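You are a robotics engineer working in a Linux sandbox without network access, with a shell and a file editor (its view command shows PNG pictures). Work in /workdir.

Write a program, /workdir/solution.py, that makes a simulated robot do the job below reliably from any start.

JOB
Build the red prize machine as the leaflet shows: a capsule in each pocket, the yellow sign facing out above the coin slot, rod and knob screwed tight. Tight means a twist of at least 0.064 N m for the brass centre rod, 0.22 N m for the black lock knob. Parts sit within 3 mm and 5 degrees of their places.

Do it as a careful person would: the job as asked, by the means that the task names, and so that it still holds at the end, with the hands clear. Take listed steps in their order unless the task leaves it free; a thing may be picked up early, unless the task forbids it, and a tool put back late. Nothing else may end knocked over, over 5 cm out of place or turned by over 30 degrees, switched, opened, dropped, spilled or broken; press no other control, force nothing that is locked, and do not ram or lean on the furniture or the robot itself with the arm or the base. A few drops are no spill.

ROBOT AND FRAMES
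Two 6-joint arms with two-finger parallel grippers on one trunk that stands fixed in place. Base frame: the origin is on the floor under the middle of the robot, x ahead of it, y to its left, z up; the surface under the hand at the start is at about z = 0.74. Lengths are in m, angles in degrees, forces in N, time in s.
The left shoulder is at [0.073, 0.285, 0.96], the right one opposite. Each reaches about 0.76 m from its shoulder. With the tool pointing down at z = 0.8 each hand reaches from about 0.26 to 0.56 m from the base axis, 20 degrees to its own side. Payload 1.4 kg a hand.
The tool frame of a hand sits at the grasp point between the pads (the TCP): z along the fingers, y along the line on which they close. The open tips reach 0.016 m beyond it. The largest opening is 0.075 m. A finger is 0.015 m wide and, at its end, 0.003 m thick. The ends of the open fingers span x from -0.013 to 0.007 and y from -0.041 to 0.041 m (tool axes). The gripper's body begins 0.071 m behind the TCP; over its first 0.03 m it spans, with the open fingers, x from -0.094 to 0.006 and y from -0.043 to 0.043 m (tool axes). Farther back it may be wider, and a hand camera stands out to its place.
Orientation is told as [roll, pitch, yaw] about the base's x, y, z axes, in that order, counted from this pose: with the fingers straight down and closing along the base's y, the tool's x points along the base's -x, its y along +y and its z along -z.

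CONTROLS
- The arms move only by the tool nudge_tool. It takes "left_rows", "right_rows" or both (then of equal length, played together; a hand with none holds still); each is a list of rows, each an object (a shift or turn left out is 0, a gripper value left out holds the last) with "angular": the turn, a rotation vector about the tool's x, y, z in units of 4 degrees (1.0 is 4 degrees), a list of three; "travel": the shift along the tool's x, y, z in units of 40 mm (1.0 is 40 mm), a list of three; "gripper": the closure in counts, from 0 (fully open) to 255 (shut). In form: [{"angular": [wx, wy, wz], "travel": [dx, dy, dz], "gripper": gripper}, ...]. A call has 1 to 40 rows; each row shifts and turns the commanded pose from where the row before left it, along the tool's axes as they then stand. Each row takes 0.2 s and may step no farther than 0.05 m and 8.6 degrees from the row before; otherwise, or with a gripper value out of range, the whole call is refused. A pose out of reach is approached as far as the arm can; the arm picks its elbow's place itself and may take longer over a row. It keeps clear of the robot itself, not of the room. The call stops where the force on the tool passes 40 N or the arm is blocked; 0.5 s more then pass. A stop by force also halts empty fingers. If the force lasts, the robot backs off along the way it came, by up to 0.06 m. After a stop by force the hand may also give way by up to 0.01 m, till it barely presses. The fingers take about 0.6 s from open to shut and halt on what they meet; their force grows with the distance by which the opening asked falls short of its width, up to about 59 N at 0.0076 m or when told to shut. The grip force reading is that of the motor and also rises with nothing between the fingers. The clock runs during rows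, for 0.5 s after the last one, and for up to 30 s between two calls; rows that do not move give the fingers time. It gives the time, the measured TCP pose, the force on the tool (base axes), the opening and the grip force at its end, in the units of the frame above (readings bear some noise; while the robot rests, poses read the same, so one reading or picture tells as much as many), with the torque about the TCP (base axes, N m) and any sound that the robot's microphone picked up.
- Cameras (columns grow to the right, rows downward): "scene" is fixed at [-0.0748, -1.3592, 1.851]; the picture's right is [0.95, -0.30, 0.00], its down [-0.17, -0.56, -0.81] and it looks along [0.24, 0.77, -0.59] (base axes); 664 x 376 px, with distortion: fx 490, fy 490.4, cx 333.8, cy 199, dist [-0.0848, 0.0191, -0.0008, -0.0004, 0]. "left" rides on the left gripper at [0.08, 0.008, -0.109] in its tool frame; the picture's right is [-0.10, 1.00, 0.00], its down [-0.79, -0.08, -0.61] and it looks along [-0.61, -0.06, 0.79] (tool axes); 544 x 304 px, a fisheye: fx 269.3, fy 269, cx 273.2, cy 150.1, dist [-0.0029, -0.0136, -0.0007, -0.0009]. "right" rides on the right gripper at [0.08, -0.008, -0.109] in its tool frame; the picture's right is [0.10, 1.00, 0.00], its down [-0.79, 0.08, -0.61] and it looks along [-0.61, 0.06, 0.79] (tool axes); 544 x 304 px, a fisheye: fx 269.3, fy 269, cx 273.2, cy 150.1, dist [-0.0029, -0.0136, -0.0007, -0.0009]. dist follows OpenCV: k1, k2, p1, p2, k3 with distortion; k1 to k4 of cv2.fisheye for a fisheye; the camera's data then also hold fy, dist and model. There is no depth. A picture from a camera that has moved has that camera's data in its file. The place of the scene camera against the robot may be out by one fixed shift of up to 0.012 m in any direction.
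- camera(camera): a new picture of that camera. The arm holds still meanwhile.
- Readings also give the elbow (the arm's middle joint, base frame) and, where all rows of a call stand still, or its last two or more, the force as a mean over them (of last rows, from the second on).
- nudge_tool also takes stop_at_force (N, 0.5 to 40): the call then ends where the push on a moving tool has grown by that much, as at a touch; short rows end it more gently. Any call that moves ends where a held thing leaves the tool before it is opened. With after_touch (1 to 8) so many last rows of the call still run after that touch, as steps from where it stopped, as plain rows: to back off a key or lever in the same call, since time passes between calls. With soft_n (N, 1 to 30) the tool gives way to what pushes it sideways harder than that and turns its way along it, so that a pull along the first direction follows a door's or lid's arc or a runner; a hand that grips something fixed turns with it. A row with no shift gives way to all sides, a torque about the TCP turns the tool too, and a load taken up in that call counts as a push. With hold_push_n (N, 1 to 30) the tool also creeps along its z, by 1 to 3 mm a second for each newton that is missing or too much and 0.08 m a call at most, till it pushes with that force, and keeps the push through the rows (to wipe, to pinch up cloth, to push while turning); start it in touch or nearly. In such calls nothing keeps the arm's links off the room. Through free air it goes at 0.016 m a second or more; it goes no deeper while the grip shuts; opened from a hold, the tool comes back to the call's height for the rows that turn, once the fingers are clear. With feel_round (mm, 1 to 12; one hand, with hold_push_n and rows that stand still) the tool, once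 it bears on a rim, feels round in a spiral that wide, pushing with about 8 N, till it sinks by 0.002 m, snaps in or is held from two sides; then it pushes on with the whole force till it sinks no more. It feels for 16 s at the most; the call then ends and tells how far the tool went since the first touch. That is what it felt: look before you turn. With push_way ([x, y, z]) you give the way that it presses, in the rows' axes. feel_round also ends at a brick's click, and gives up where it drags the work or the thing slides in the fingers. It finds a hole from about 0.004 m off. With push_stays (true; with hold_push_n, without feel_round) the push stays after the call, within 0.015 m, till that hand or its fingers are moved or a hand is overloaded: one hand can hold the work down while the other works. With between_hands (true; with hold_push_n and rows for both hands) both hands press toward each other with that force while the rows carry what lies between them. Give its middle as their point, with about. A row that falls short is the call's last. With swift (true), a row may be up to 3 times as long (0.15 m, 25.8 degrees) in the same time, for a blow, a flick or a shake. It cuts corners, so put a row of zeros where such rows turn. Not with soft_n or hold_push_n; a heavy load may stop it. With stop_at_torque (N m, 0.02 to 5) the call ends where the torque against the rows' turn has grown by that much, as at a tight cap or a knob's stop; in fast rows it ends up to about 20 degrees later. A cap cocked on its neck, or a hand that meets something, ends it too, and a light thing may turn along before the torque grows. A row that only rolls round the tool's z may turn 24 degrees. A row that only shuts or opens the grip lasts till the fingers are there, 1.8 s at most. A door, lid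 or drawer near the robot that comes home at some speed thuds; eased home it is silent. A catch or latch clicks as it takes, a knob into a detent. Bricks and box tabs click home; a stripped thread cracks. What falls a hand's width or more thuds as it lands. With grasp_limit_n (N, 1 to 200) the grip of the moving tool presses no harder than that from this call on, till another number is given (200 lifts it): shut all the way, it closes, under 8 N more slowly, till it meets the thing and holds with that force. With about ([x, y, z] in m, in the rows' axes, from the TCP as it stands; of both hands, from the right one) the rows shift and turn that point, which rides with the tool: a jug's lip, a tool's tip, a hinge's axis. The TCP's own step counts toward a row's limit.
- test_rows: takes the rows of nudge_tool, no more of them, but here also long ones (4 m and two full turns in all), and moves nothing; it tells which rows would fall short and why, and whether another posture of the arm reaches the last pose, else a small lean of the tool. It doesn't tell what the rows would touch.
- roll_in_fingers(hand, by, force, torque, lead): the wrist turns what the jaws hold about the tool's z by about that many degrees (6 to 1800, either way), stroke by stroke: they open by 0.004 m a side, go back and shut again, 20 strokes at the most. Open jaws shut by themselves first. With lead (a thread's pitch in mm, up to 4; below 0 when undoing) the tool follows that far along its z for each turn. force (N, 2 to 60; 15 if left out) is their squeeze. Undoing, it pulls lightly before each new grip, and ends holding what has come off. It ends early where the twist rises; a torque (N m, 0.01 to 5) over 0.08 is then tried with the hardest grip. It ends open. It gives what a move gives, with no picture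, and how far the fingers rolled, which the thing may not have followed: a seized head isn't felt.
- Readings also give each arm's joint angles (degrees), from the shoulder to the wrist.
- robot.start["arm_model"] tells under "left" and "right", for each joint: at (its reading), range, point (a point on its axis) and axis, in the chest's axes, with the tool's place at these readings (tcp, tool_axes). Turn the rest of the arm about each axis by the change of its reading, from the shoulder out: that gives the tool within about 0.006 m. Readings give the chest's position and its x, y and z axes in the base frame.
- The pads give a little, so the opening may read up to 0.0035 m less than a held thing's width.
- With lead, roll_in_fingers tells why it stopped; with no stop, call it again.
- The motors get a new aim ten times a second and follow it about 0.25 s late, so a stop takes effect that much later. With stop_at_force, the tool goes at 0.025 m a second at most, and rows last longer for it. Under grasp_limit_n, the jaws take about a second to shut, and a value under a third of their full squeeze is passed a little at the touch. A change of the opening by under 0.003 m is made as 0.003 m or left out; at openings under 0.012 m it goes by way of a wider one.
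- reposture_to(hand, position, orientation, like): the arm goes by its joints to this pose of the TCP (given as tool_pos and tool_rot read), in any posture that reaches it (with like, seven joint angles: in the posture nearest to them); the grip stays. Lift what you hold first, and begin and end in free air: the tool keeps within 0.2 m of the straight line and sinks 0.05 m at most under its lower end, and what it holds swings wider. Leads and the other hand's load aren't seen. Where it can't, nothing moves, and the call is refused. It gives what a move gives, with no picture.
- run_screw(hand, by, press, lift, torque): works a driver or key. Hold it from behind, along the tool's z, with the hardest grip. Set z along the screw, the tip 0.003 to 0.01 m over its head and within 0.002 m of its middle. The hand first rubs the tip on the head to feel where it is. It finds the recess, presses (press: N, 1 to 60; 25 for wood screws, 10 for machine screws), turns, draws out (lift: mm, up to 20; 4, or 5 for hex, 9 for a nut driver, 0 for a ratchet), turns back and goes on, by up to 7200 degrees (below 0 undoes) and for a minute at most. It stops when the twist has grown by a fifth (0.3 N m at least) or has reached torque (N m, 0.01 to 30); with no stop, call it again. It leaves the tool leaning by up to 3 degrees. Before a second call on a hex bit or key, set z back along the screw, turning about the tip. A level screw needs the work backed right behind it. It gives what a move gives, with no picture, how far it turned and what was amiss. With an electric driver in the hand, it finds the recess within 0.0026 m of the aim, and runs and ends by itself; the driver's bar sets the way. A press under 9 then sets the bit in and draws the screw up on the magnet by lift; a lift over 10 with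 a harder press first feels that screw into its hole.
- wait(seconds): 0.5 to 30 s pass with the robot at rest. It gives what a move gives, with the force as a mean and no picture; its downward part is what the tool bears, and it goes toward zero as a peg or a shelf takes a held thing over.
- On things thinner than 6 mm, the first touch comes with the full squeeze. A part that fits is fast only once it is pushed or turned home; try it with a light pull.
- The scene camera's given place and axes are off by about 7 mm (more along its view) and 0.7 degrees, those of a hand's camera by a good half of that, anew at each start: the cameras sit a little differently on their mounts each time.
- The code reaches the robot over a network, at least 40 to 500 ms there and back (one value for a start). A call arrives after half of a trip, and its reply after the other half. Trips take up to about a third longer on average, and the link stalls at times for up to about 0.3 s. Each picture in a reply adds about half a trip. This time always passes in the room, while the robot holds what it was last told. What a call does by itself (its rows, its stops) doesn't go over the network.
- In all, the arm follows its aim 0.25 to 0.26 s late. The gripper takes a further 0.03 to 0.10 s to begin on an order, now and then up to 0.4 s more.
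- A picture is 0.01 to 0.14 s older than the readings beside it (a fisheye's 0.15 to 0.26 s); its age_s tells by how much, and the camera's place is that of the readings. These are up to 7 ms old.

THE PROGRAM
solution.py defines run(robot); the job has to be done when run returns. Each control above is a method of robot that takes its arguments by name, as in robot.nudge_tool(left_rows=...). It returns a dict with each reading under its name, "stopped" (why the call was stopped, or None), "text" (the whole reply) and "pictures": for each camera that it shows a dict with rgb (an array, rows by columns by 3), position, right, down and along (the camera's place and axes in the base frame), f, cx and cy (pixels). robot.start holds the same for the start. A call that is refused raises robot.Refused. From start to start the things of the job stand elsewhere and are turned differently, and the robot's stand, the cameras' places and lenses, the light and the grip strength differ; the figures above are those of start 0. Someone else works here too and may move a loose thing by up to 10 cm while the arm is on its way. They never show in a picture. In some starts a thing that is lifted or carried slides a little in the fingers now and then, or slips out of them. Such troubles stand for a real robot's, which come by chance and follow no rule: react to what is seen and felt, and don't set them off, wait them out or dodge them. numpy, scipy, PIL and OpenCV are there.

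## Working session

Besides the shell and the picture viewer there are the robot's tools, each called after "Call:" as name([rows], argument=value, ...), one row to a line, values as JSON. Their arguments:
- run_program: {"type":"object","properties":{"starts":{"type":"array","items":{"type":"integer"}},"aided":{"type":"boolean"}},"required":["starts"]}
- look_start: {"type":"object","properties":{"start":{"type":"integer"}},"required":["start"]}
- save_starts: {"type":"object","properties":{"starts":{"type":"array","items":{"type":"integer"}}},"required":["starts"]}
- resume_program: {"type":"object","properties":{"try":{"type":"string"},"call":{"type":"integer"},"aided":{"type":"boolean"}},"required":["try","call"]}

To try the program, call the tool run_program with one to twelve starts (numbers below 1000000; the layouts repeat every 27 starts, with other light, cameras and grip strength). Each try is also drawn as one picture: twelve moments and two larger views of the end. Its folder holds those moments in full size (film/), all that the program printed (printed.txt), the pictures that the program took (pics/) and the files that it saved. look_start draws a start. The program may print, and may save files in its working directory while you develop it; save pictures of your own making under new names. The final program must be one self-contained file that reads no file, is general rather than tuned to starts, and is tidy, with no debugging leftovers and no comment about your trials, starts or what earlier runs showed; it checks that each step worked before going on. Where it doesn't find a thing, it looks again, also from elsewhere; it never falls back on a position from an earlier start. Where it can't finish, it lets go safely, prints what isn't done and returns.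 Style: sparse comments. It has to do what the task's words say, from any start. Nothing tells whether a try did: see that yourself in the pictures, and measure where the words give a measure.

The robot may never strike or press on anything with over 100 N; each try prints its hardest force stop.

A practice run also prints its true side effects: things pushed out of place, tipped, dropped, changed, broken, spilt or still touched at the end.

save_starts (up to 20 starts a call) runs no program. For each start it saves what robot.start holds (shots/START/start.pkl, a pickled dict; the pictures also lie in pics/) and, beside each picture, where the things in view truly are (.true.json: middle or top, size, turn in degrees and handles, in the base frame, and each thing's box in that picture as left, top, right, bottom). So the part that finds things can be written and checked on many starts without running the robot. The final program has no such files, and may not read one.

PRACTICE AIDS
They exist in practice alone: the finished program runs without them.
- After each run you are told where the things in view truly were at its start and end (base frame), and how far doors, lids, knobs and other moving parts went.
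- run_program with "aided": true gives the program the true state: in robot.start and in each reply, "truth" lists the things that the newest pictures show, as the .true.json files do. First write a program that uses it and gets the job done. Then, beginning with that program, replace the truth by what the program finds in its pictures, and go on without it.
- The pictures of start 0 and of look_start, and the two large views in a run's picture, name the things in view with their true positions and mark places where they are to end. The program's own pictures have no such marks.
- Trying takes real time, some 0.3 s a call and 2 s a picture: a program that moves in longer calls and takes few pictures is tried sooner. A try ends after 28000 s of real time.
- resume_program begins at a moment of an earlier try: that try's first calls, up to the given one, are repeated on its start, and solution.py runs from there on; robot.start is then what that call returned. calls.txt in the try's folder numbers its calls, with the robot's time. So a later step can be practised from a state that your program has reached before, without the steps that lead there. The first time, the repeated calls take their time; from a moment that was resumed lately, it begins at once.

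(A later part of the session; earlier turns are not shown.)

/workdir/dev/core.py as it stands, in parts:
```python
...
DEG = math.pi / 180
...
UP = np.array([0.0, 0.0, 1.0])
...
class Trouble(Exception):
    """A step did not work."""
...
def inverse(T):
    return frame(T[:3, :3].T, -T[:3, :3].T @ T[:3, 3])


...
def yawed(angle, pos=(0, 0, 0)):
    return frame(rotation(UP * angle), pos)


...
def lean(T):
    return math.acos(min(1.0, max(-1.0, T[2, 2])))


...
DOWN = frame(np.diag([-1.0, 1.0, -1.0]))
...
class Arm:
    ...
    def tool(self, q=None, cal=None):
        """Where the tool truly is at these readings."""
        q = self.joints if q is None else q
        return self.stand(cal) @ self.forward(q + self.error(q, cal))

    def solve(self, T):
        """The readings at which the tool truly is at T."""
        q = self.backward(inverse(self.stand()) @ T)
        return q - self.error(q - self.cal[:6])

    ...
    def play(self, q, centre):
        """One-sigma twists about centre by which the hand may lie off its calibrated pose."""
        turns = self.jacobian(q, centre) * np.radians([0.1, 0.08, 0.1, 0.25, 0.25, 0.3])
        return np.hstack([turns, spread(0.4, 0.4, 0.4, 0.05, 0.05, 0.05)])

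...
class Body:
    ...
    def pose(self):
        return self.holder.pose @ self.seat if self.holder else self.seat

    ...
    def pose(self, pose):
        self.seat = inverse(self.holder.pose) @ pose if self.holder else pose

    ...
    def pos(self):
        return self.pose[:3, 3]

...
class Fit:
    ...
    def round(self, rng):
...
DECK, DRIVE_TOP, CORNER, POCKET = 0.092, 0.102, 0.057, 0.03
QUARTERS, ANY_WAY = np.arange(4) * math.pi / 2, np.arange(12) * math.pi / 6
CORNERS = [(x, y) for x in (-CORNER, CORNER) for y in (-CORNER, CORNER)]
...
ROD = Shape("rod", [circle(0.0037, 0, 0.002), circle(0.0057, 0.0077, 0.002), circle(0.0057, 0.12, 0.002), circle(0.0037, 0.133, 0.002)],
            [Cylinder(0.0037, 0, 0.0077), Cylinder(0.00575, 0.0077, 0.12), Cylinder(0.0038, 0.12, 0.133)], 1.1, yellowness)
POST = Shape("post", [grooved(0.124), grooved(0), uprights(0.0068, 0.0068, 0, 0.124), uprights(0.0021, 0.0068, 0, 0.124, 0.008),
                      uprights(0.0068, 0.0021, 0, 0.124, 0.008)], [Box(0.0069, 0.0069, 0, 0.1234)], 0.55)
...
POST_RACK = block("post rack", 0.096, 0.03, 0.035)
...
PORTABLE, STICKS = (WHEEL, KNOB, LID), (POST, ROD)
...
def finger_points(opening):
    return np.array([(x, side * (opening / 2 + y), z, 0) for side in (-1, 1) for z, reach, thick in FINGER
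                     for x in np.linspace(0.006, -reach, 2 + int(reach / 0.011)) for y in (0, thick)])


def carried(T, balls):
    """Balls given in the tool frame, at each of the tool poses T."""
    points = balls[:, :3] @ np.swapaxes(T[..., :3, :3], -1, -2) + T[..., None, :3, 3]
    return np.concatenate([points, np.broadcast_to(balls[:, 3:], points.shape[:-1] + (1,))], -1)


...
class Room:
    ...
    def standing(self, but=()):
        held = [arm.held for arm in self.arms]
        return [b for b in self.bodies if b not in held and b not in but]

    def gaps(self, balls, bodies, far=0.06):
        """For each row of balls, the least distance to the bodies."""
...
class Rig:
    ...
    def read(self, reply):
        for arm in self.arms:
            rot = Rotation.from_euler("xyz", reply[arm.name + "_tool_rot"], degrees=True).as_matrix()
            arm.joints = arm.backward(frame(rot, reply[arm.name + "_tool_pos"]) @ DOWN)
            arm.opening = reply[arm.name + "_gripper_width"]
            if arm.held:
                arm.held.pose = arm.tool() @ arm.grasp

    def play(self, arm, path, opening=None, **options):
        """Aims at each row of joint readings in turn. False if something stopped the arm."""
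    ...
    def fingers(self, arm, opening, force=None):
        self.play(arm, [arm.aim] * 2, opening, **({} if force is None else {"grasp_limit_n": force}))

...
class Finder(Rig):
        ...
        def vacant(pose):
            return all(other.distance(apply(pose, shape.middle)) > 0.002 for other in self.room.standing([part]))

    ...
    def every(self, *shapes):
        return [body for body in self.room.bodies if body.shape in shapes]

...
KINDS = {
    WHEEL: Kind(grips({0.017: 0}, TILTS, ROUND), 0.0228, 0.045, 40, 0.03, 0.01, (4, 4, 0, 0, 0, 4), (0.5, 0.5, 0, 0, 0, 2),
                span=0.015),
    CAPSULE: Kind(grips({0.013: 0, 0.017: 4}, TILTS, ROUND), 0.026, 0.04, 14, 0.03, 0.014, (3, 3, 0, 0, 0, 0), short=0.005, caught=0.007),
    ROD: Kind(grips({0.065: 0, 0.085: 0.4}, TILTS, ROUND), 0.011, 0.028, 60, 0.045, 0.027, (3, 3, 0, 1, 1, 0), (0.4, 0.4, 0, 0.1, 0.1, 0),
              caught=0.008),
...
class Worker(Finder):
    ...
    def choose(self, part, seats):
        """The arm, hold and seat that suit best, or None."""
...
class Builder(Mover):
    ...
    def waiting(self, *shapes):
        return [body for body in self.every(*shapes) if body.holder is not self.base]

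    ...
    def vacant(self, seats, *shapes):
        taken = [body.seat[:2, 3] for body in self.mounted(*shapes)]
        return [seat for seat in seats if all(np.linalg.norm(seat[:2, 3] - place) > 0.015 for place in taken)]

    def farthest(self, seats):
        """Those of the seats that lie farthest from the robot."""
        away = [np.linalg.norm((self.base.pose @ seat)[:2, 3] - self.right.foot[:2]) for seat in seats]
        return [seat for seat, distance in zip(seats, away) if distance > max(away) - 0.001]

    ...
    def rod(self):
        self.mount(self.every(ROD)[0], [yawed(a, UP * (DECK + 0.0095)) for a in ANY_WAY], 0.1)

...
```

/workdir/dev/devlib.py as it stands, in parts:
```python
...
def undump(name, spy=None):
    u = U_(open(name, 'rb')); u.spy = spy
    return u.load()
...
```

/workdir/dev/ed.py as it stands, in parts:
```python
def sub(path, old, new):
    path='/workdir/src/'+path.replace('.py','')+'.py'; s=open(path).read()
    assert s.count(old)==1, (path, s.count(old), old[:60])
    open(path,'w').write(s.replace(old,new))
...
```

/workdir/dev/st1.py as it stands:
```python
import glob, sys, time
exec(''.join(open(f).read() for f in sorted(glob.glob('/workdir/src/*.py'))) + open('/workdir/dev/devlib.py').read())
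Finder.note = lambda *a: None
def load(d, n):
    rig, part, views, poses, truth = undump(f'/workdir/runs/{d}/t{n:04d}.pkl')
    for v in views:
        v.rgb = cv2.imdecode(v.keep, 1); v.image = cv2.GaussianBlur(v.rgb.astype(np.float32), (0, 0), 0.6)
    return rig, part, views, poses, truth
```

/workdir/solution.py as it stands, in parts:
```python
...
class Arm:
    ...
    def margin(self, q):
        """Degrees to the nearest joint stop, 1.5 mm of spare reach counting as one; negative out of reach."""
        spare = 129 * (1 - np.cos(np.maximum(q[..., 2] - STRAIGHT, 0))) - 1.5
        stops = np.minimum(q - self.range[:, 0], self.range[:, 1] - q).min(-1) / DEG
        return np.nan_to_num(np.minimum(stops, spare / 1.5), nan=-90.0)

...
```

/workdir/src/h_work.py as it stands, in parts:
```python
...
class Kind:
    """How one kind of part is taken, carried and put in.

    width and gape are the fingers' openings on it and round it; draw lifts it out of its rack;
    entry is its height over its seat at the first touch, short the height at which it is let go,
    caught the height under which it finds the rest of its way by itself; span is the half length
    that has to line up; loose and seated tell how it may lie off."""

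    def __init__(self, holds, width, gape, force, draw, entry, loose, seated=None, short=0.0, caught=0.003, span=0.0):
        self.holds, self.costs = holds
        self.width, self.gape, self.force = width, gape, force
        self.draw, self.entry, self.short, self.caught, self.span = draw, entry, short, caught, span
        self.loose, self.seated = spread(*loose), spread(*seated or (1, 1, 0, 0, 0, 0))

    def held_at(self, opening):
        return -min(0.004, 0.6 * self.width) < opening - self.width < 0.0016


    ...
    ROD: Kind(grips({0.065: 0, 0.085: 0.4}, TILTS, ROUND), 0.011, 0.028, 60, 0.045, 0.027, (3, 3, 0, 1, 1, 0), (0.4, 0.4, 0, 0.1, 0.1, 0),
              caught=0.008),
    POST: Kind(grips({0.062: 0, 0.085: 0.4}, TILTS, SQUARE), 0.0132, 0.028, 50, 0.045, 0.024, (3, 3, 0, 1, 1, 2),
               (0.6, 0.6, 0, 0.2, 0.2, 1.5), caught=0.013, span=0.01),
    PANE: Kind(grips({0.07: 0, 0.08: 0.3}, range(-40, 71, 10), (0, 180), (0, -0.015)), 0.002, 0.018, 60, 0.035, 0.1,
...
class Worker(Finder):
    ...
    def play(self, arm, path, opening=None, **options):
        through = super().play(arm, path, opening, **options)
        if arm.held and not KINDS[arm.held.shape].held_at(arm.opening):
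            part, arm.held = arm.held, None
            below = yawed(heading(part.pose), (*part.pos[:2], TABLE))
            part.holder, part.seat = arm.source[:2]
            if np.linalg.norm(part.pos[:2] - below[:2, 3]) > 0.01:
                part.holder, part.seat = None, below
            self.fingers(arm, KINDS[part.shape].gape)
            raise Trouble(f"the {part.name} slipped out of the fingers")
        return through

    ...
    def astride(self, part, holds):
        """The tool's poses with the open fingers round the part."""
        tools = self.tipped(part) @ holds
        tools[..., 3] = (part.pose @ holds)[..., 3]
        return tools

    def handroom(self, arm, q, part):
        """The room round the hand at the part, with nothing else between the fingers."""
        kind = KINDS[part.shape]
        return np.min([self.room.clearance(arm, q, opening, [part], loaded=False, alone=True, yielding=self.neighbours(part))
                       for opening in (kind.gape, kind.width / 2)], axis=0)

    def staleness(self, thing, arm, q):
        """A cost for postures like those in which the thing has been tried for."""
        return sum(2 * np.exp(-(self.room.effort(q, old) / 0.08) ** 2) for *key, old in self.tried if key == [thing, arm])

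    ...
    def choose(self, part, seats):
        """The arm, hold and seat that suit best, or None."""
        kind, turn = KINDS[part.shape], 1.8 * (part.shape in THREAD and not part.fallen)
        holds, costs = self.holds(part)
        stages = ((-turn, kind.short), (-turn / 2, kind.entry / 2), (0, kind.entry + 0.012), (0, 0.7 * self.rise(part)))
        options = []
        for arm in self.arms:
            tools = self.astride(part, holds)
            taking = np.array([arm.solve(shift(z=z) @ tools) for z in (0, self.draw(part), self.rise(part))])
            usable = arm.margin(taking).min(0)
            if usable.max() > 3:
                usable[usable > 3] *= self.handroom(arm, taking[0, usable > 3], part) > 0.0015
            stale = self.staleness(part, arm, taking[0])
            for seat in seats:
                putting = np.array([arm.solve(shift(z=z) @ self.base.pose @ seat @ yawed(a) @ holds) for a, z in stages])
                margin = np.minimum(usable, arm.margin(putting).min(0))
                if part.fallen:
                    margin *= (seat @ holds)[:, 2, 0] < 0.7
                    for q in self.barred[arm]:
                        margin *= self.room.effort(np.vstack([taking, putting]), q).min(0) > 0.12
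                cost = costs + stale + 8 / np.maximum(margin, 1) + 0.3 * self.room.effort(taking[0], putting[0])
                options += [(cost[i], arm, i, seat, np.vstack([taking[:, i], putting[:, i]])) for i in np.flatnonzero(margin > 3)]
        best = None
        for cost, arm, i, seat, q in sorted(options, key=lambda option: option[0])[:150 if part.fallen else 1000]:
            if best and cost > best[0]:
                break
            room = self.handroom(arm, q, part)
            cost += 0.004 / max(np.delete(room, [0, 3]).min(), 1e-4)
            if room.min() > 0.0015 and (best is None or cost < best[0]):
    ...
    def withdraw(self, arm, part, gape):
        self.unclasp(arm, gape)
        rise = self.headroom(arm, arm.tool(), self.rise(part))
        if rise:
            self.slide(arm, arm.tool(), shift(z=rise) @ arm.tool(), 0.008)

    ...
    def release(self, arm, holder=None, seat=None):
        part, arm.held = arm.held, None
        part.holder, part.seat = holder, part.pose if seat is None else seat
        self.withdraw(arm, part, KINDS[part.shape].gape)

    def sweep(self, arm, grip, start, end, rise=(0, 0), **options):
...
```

View /tmp/a.png

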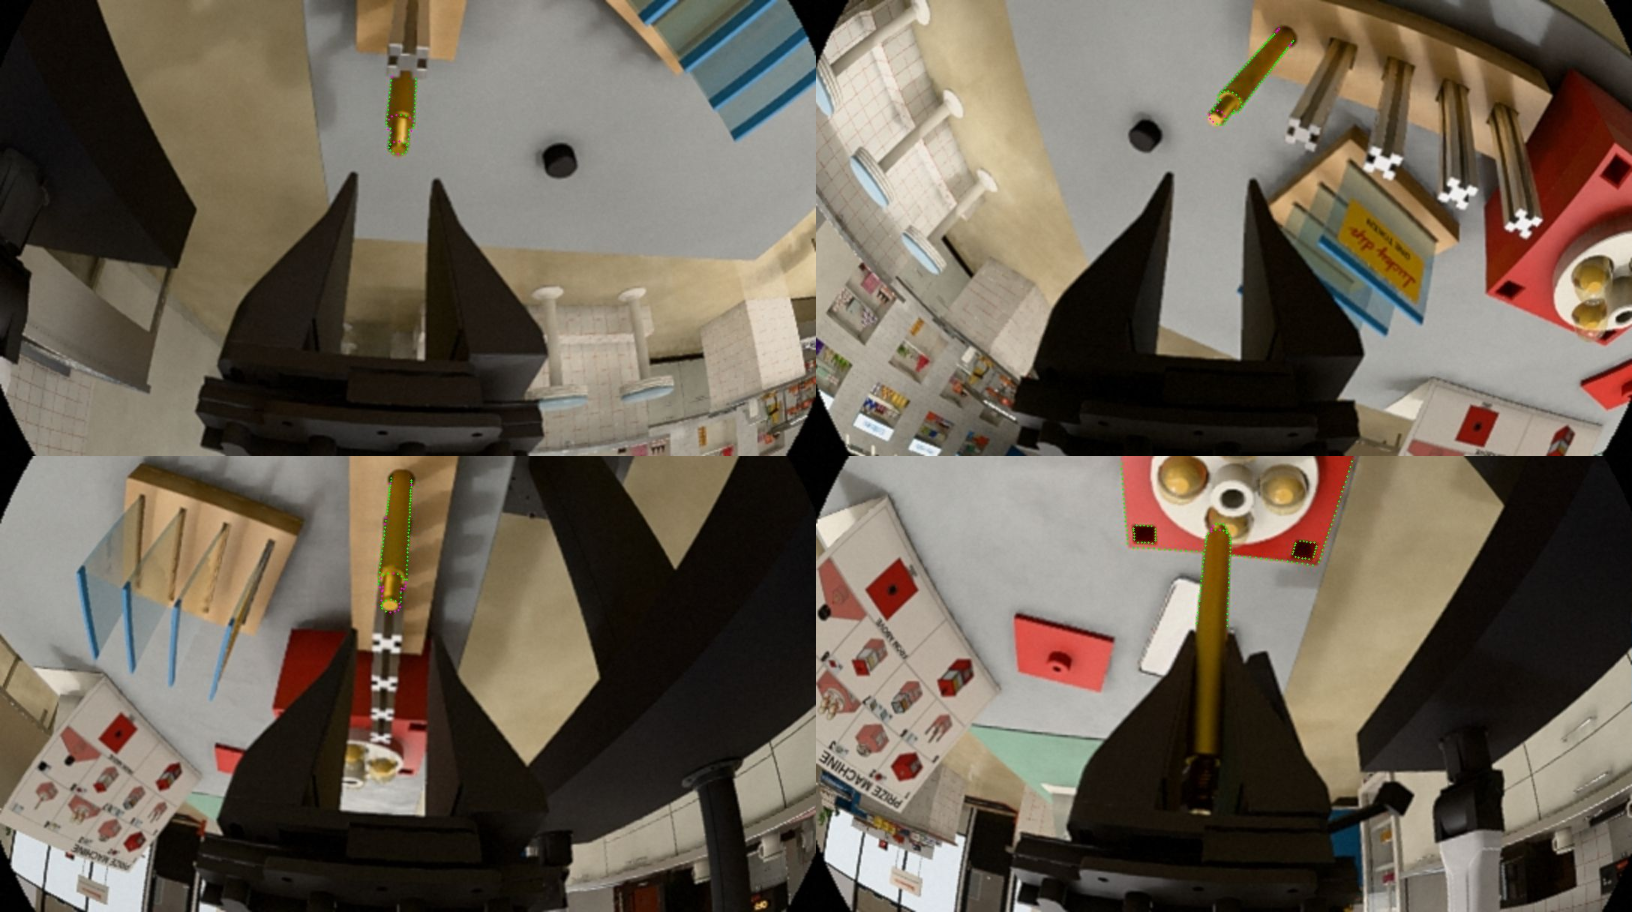

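```bash
cd /workdir; cat > dev/k6.py <<'E'
exec(open('/workdir/dev/st1.py').read())
def get(f):
    n,rig=undump(f); rig.barred={a:[] for a in rig.arms}; return rig
def shut(rig,arm,q,part):
    balls=carried(arm.tool(np.atleast_2d(q)),finger_points(KINDS[part.shape].width/2))
    return 1e3*rig.room.gaps(balls,[b for b in rig.room.standing([part]) if b.shape in STICKS])[0]
rig=get('/workdir/runs/042_start223/ck_capsules.pkl'); rod=rig.every(ROD)[0]
q=np.radians([6.4,11.7,127.1,36.1,67.4,-86.6]); print('bad',shut(rig,rig.right,q,rod),(inverse(rod.pose)@rig.right.tool(q))[:3,3]*1e3)
for d in sorted(glob.glob('/workdir/runs/03[67]_*')):
    try: rig=get(d+'/ck_capsules.pkl')
    except Exception as e: print(d[-3:],'-'); continue
    out=[]
    for part in [rig.every(ROD)[0]]+rig.waiting(POST)[::-1]:
        seats=[yawed(a, UP * (DECK + 0.0095)) for a in ANY_WAY] if part.shape is ROD else rig.farthest(rig.vacant([yawed(a, (x, y, DECK - 0.024)) for x, y in CORNERS for a in QUARTERS],POST))
        arm,hold,seat=rig.choose(part,seats)
        out.append('%2.0f(z%2.0f t%2.0f)'%(shut(rig,arm,arm.solve(part.pose@hold),part),hold[2,3]*1e3,lean(hold@DOWN)/DEG))
        part.holder,part.seat=rig.base,seat
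    print(d[-3:],*out,flush=True)
E
OMP_NUM_THREADS=1 timeout 500 python3 dev/k6.py
```

```text
bad 3.195059333104107 [-0.1  -1.65 83.23]
164 -
167 -
169 -
170 -
172 -
173 -
182 -
184 -
185 -
186 -
187 -
188 -
162 -
163 -
165 -
166 -
168 -
171 -
174 -
175 -
178 -
179 -
181 -
183 -
```

```bash
cd /workdir; ls runs/036_start164 | grep ck_ | head -3; python3 - <<'E' 2>&1 | tail -3
exec(open('/workdir/dev/st1.py').read())
undump('/workdir/runs/036_start164/ck_prepare.pkl')
E
ls runs/0*/ck_capsules.pkl | wc -l;  ls runs/0*/ck_prepare.pkl | wc -l; ls -d runs/03[3-8]*/ck_prepare.pkl | sed 's/runs.//; s/.ck_prepare.pkl//' | tr '\n' ' '
```

```text
  File "<stdin>", line 2, in <module>
  File "<string>", line 2566, in undump
FileNotFoundError: [Errno 2] No such file or directory: '/workdir/runs/036_start164/ck_prepare.pkl'
90
95
034_start108 034_start110 034_start113 034_start115 034_start116 034_start118 034_start119 034_start120 034_start121 034_start124 034_start129 035_start109 035_start111 035_start112 035_start114 035_start117 035_start122 035_start123 035_start126 035_start127 035_start135 035_start147 035_start152 
```

```bash
cd /workdir; sed -i 's/03\[67\]_\*/03[45]_*/' dev/k6.py; OMP_NUM_THREADS=1 timeout 500 python3 dev/k6.py
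```

```text
bad 3.195059333104107 [-0.1  -1.65 83.23]
108  8(z82 t20)  6(z79 t20) 15(z79 t10) 15(z79 t10) 60(z79 t10)
110  8(z82 t20)  6(z79 t20)  6(z79 t20)  6(z79 t20) 44(z79 t10)
113  8(z82 t20)  6(z79 t20) 15(z79 t10)  9(z102 t20)  5(z102 t30)
115  8(z82 t20)  9(z79 t30) 15(z79 t10)  9(z79 t30) 24(z79 t10)
116  8(z82 t20)  9(z79 t30)  6(z79 t20) 15(z79 t10) 26(z79 t20)
118 16(z82 t10)  9(z79 t30)  9(z102 t20)  9(z79 t30) 16(z79 t20)
119  8(z82 t20)  6(z79 t20)  6(z79 t20) 15(z79 t10) 33(z79 t10)
120  8(z82 t20) 13(z79 t40)  6(z79 t20)  9(z79 t30) 16(z79 t20)
121  8(z82 t20)  6(z79 t20) 15(z79 t10)  5(z102 t10) 37(z79 t10)
124  5(z82 t20)  9(z79 t30)  9(z102 t20)  9(z102 t20) 54(z79 t10)
125 -
129 11(z82 t30)  5(z102 t40)  9(z79 t30)  6(z79 t20) 60(z79 t20)
109  8(z82 t20)  6(z79 t20) 15(z79 t10) 15(z79 t10) 60(z79 t10)
111  8(z82 t20)  6(z79 t20)  6(z79 t20) 15(z79 t10) 50(z79 t10)
112  8(z82 t20)  6(z79 t20)  6(z79 t20)  6(z79 t20) 60(z79 t10)
114  8(z82 t20)  6(z79 t20)  6(z79 t20) 15(z79 t10) 60(z79 t10)
117  8(z82 t20)  6(z79 t20) 15(z79 t10) 15(z79 t10) 60(z79 t10)
122 16(z82 t10)  6(z79 t20) 15(z79 t10) 15(z79 t10) 60(z79 t10)
123  3(z82 t20) 13(z102 t40)  9(z79 t30)  9(z79 t30) 24(z79 t10)
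126  8(z82 t20)  9(z79 t30) 15(z79 t10)  9(z102 t20) 22(z79 t10)
127  8(z82 t20)  6(z79 t20) 15(z79 t10) 15(z79 t10) 34(z79 t10)
135  8(z82 t20)  6(z79 t20) 15(z79 t10) 15(z79 t10) 60(z79 t10)
147  8(z82 t20) 13(z79 t40)  6(z79 t20)  9(z79 t30) 17(z79 t20)
152  8(z82 t20)  9(z102 t30)  6(z79 t20)  6(z79 t20) 59(z79 t10)
```

```bash
cd /workdir; python3 - <<'E'
exec(open('/workdir/dev/ed.py').read())
sub('h_work.py','''        options = []
        for arm in self.arms:
            tools = self.astride(part, holds)''','''        options, spare = [], 0.0045 if part.holder and part.holder.shape is POST_RACK else 0.0015
        for arm in self.arms:
            tools = self.astride(part, holds)''')
sub('h_work.py','self.handroom(arm, taking[0, usable > 3], part) > 0.0015','self.handroom(arm, taking[0, usable > 3], part) > spare')
sub('h_work.py','''            self.fingers(arm, KINDS[part.shape].gape)
            raise Trouble(f"the {part.name} slipped''','''            self.withdraw(arm, part, KINDS[part.shape].gape)
            raise Trouble(f"the {part.name} slipped''')
E
OMP_NUM_THREADS=1 timeout 500 python3 dev/k6.py; show(){ awk -v a=$2 -v b=$3 '{ if (match($0,/#[0-9]+/)) { n=substr($0,RSTART+1,RLENGTH-1)+0; if (n>=a && n<=b) print } }' runs/$1/log.txt | grep -v " low \| slip \| wide \| spot \| holder " | sed 's/\(\[[^ ]*\) [^]]*\]/\1]/' | cut -c1-125; }; show 042_start226 630 860 | grep -v "hover\|confirm" | head -50
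```

```text
bad 3.195059333104107 [-0.1  -1.65 83.23]
108  8(z82 t20)  6(z79 t20) 15(z79 t10) 15(z79 t10) 60(z79 t10)
110  8(z82 t20)  6(z79 t20)  6(z79 t20)  6(z79 t20) 44(z79 t10)
113  8(z82 t20)  6(z79 t20) 15(z79 t10)  9(z102 t20) 11(z79 t40)
115  8(z82 t20)  9(z79 t30) 15(z79 t10)  9(z79 t30) 24(z79 t10)
116  8(z82 t20)  9(z79 t30)  6(z79 t20) 15(z79 t10) 26(z79 t20)
118 16(z82 t10)  9(z79 t30)  9(z102 t20)  9(z79 t30) 17(z102 t20)
119  8(z82 t20)  6(z79 t20)  6(z79 t20) 15(z79 t10) 33(z79 t10)
120  8(z82 t20) 13(z79 t40)  6(z79 t20)  9(z79 t30) 16(z79 t30)
121  8(z82 t20)  6(z79 t20) 15(z79 t10)  5(z102 t10) 37(z79 t10)
124  5(z82 t20)  9(z79 t30)  9(z102 t20)  9(z102 t20) 54(z79 t10)
125 -
129 11(z82 t30)  5(z102 t40)  9(z79 t30)  6(z79 t20) 60(z79 t20)
109  8(z82 t20)  6(z79 t20) 15(z79 t10) 15(z79 t10) 60(z79 t10)
111  8(z82 t20)  6(z79 t20)  6(z79 t20) 15(z79 t10) 50(z79 t10)
112  8(z82 t20)  6(z79 t20)  6(z79 t20)  6(z79 t20) 60(z79 t10)
114  8(z82 t20)  6(z79 t20)  6(z79 t20) 15(z79 t10) 60(z79 t10)
117  8(z82 t20)  6(z79 t20) 15(z79 t10) 15(z79 t10) 60(z79 t10)
122 16(z82 t10)  6(z79 t20) 15(z79 t10) 15(z79 t10) 60(z79 t10)
123 11(z82 t30) 13(z79 t40)  9(z79 t30)  9(z79 t30) 24(z79 t10)
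126  8(z82 t20)  9(z79 t30) 15(z79 t10)  9(z102 t20) 22(z79 t10)
127  8(z82 t20)  6(z79 t20) 15(z79 t10) 15(z79 t10) 34(z79 t10)
135  8(z82 t20)  6(z79 t20) 15(z79 t10) 15(z79 t10) 60(z79 t10)
147  8(z82 t20) 13(z79 t40)  6(z79 t20)  9(z79 t30) 17(z79 t30)
152  8(z82 t20)  9(z102 t30)  6(z79 t20)  6(z79 t20) 59(z79 t10)
#636 inspect rod 0.81/74 0.84/77 -0.3 -0.1 -0.7 0.1 0.1 0.0 err -0.6 0.3 1.2 tilt 0
#636 DONE rod
#657 trouble the post is not to be seen
#665 stray 19 [0.53@91] post 0.69/131
#671 stray 0 []
#677 stray 44 [0.55@89] post 0.63/131 0.66/136 0.47/60
#683 stray 3 []
#689 stray 41 [0.48@90] post 0.51/104 0.60/135
#695 stray 3 []
#705 fetch post right tilt 30
#715 trouble the fingers missed the post
#737 trouble the post is not to be seen
#745 stray 33 [0.76@90] post 0.77/149 0.89/199 0.79/162 err -1.4 1.1 -0.6 tilt 90
#751 stray 4 [0.77@90] post 0.81/146 0.74/151 0.96/178 err -2.3 0.9 1.1 tilt 90
#753 fetch post right tilt 80
#760 DROP post from 40
#762 trouble the post slipped out of the fingers
#768 stray 33 [0.78@90] post 0.86/168 0.84/171 0.86/130 err -1.7 0.4 0.3 tilt 90
#774 stray 2 [0.77@90] post 0.81/165 0.87/182 0.82/94 err -0.4 1.6 1.2 tilt 90
#776 fetch post right tilt 70
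#858 FAIL post: too long
```

```bash
cd /workdir; show(){ awk -v a=$2 -v b=$3 '{ if (match($0,/#[0-9]+/)) { n=substr($0,RSTART+1,RLENGTH-1)+0; if (n>=a && n<=b) print } }' runs/$1/log.txt | grep -v " slip \| wide \| spot \| holder " | sed 's/\(\[[^ ]*\) [^]]*\]/\1]/' | cut -c1-125; }; n=$(grep -h "DROP rod" runs/042_start226/log.txt | sed 's/#\([0-9]*\).*/\1/'); show 042_start226 $((n-10)) $((n+22)); show 042_start226 776 815; cat > dev/k7.py <<'E'
exec(open('/workdir/dev/k6.py').read().split("rig=get(")[0])
for d in sorted(glob.glob('/workdir/runs/042_*')):
    rig=get(d+'/ck_capsules.pkl'); rod=rig.every(ROD)[0]; L=pickle.load(open(d+'/play.pkl','rb'))
    print(d[-3:],[ (b[0],round(shut(rig,rig.right,b[4],rod),1),round(b[7]*1e3,1)) for a,b in zip(L,L[1:]) if a[1]==b[1]=='right' and a[7]>0.026 and 0.008<b[7]<0.014 and np.linalg.norm(rig.right.tool(b[4])[:2,3]-rod.pos[:2])<0.015])
E
python3 dev/k7.py
```

```text
#489 inspect capsule 0.81/28 0.75/33 0.1 -0.8 0.2 0.0 -0.0 -0.0 err -0.5 -0.4 -0.8 tilt 0
#489 DONE capsule
#492 confirm rod 0.86/80 err -1.9 2.3 -0.5 tilt 0
#492 fetch rod right tilt 20
#495 confirm rod 0.80/75 err -0.7 1.3 -0.5 tilt 0
#499 DROP rod from 62
#501 trouble the rod slipped out of the fingers
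#503 confirm rod 0.81/62 err 0.1 0.6 -0.5 tilt 0
#505 confirm rod 0.88/68 err -1.7 0.4 -0.5 tilt 0
#505 fetch rod right tilt 20
#508 confirm rod 0.81/76 err -2.1 1.7 -0.5 tilt 0
#520 hover rod 0.87/49 0.89/56 2.0 0.4 60.1 0.5 -0.9 0.1 err -1.6 -0.0 -2.1 tilt 1
#776 confirm post 0.87/82 err -1.0 0.5 1.2 tilt 90
#776 fetch post right tilt 70
#779 confirm post 0.95/162 err -1.3 1.0 1.2 tilt 90
#790 hover post 0.87/87 0.87/125 4.8 -2.8 55.6 0.2 -0.8 0.2 err -0.5 0.7 -0.3 tilt 179
#797 hover post 0.84/84 0.88/129 0.4 1.1 27.7 0.2 0.1 -0.2 err -1.3 -1.1 -0.4 tilt 180
#801 hover post 0.84/84 0.92/132 -0.1 -0.1 27.5 0.0 0.1 -0.2 err -0.4 -0.4 -0.2 tilt 180
#802 low 18.5 0.8 -0.5 22.1 0.3 -0.2 0.1
#803 low 9.5 -0.1 1.3 21.3 0.7 -0.3 0.2
#807 hover post 0.86/86 0.90/125 -1.7 -0.9 48.4 -0.0 0.3 0.5 err -0.2 -0.1 -1.1 tilt 179
#814 hover post 0.83/84 0.88/128 -0.1 0.5 28.6 0.2 0.1 -0.3 err -1.0 -0.6 -0.3 tilt 180
#815 low 19.6 3.2 0.2 24.3 0.2 -0.5 -0.3
203 [(385, np.float64(16.4), 10.9), (398, np.float64(4.0), 10.9)]
204 [(347, np.float64(3.1), 11.1), (360, np.float64(13.5), 11.1)]
206 [(346, np.float64(8.0), 11.0), (359, np.float64(2.7), 11.0)]
208 [(406, np.float64(9.6), 11.1), (419, np.float64(3.0), 11.1)]
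216 [(318, np.float64(7.4), 10.9)]
220 [(293, np.float64(8.4), 10.9), (306, np.float64(3.3), 11.0)]
223 [(295, np.float64(7.6), 11.0), (310, np.float64(3.4), 11.0)]
226 [(498, np.float64(8.8), 10.9), (513, np.float64(3.6), 10.9)]
```

```bash
cd /workdir; python3 - <<'E'
exec(open('/workdir/dev/ed.py').read())
sub('h_work.py','''        options, spare = [], 0.0045 if part.holder and part.holder.shape is POST_RACK else 0.0015
''','''        options = []
''')
sub('h_work.py','''            usable = arm.margin(taking).min(0)
            if usable.max() > 3:
                usable[usable > 3] *= self.handroom(arm, taking[0, usable > 3], part) > spare
            stale = self.staleness(part, arm, taking[0])
''','''            usable, room = arm.margin(taking).min(0), np.zeros(len(holds))
            if usable.max() > 3:
                room[usable > 3] = self.handroom(arm, taking[0, usable > 3], part)
            usable *= room > 0.0015
            extra = self.staleness(part, arm, taking[0]) + 6 * (room < kind.spare) * (not part.fallen)
''')
sub('h_work.py','cost = costs + stale + 8','cost = costs + extra + 8')
sub('h_work.py','''that has to line up; loose and seated tell how it may lie off."""''','''that has to line up; loose and seated tell how it may lie off; spare is the room that keeps
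    the fingers from pinching its neighbour too."""''')
sub('h_work.py','caught=0.003, span=0.0):','caught=0.003, span=0.0, spare=0.0):')
sub('h_work.py','self.width, self.gape, self.force = width, gape, force','self.width, self.gape, self.force, self.spare = width, gape, force, spare')
sub('h_work.py','              caught=0.008),','              caught=0.008, spare=0.006),')
sub('h_work.py','caught=0.013, span=0.01),','caught=0.013, span=0.01, spare=0.0045),')
E
OMP_NUM_THREADS=1 timeout 500 python3 dev/k6.py | awk '{printf "%s %s %s | ", $1,$2,$3}'; echo; python3 dev/final.py; python3 -c "import solution"; wc -l solution.py; grep -n "note\b" solution.py | head; cp solution.py dev/final_043.py; rm -rf dev/src_043; cp -r src dev/src_043
```

```text
bad 3.195059333104107 [-0.1 | 108 8(z82 t20) | 110 8(z82 t20) | 113 8(z82 t20) | 115 8(z82 t20) | 116 8(z82 t20) | 118 16(z82 t10) | 119 8(z82 t20) | 120 8(z82 t20) | 121 8(z82 t20) | 124 16(z82 t10) | 125 -  | 129 11(z82 t30) | 109 8(z82 t20) | 111 8(z82 t20) | 112 8(z82 t20) | 114 8(z82 t20) | 117 8(z82 t20) | 122 16(z82 t10) | 123 11(z82 t30) | 126 8(z82 t20) | 127 8(z82 t20) | 135 8(z82 t20) | 147 8(z82 t20) | 152 8(z82 t20) | 
once: ['GREY', 'SHADOW'] attrs never read: set()
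unused in contour {'eye'}
unused in liking {'q'}
unused in crosswise {'q'}
2495 lines; longest 141
2495 solution.py
```

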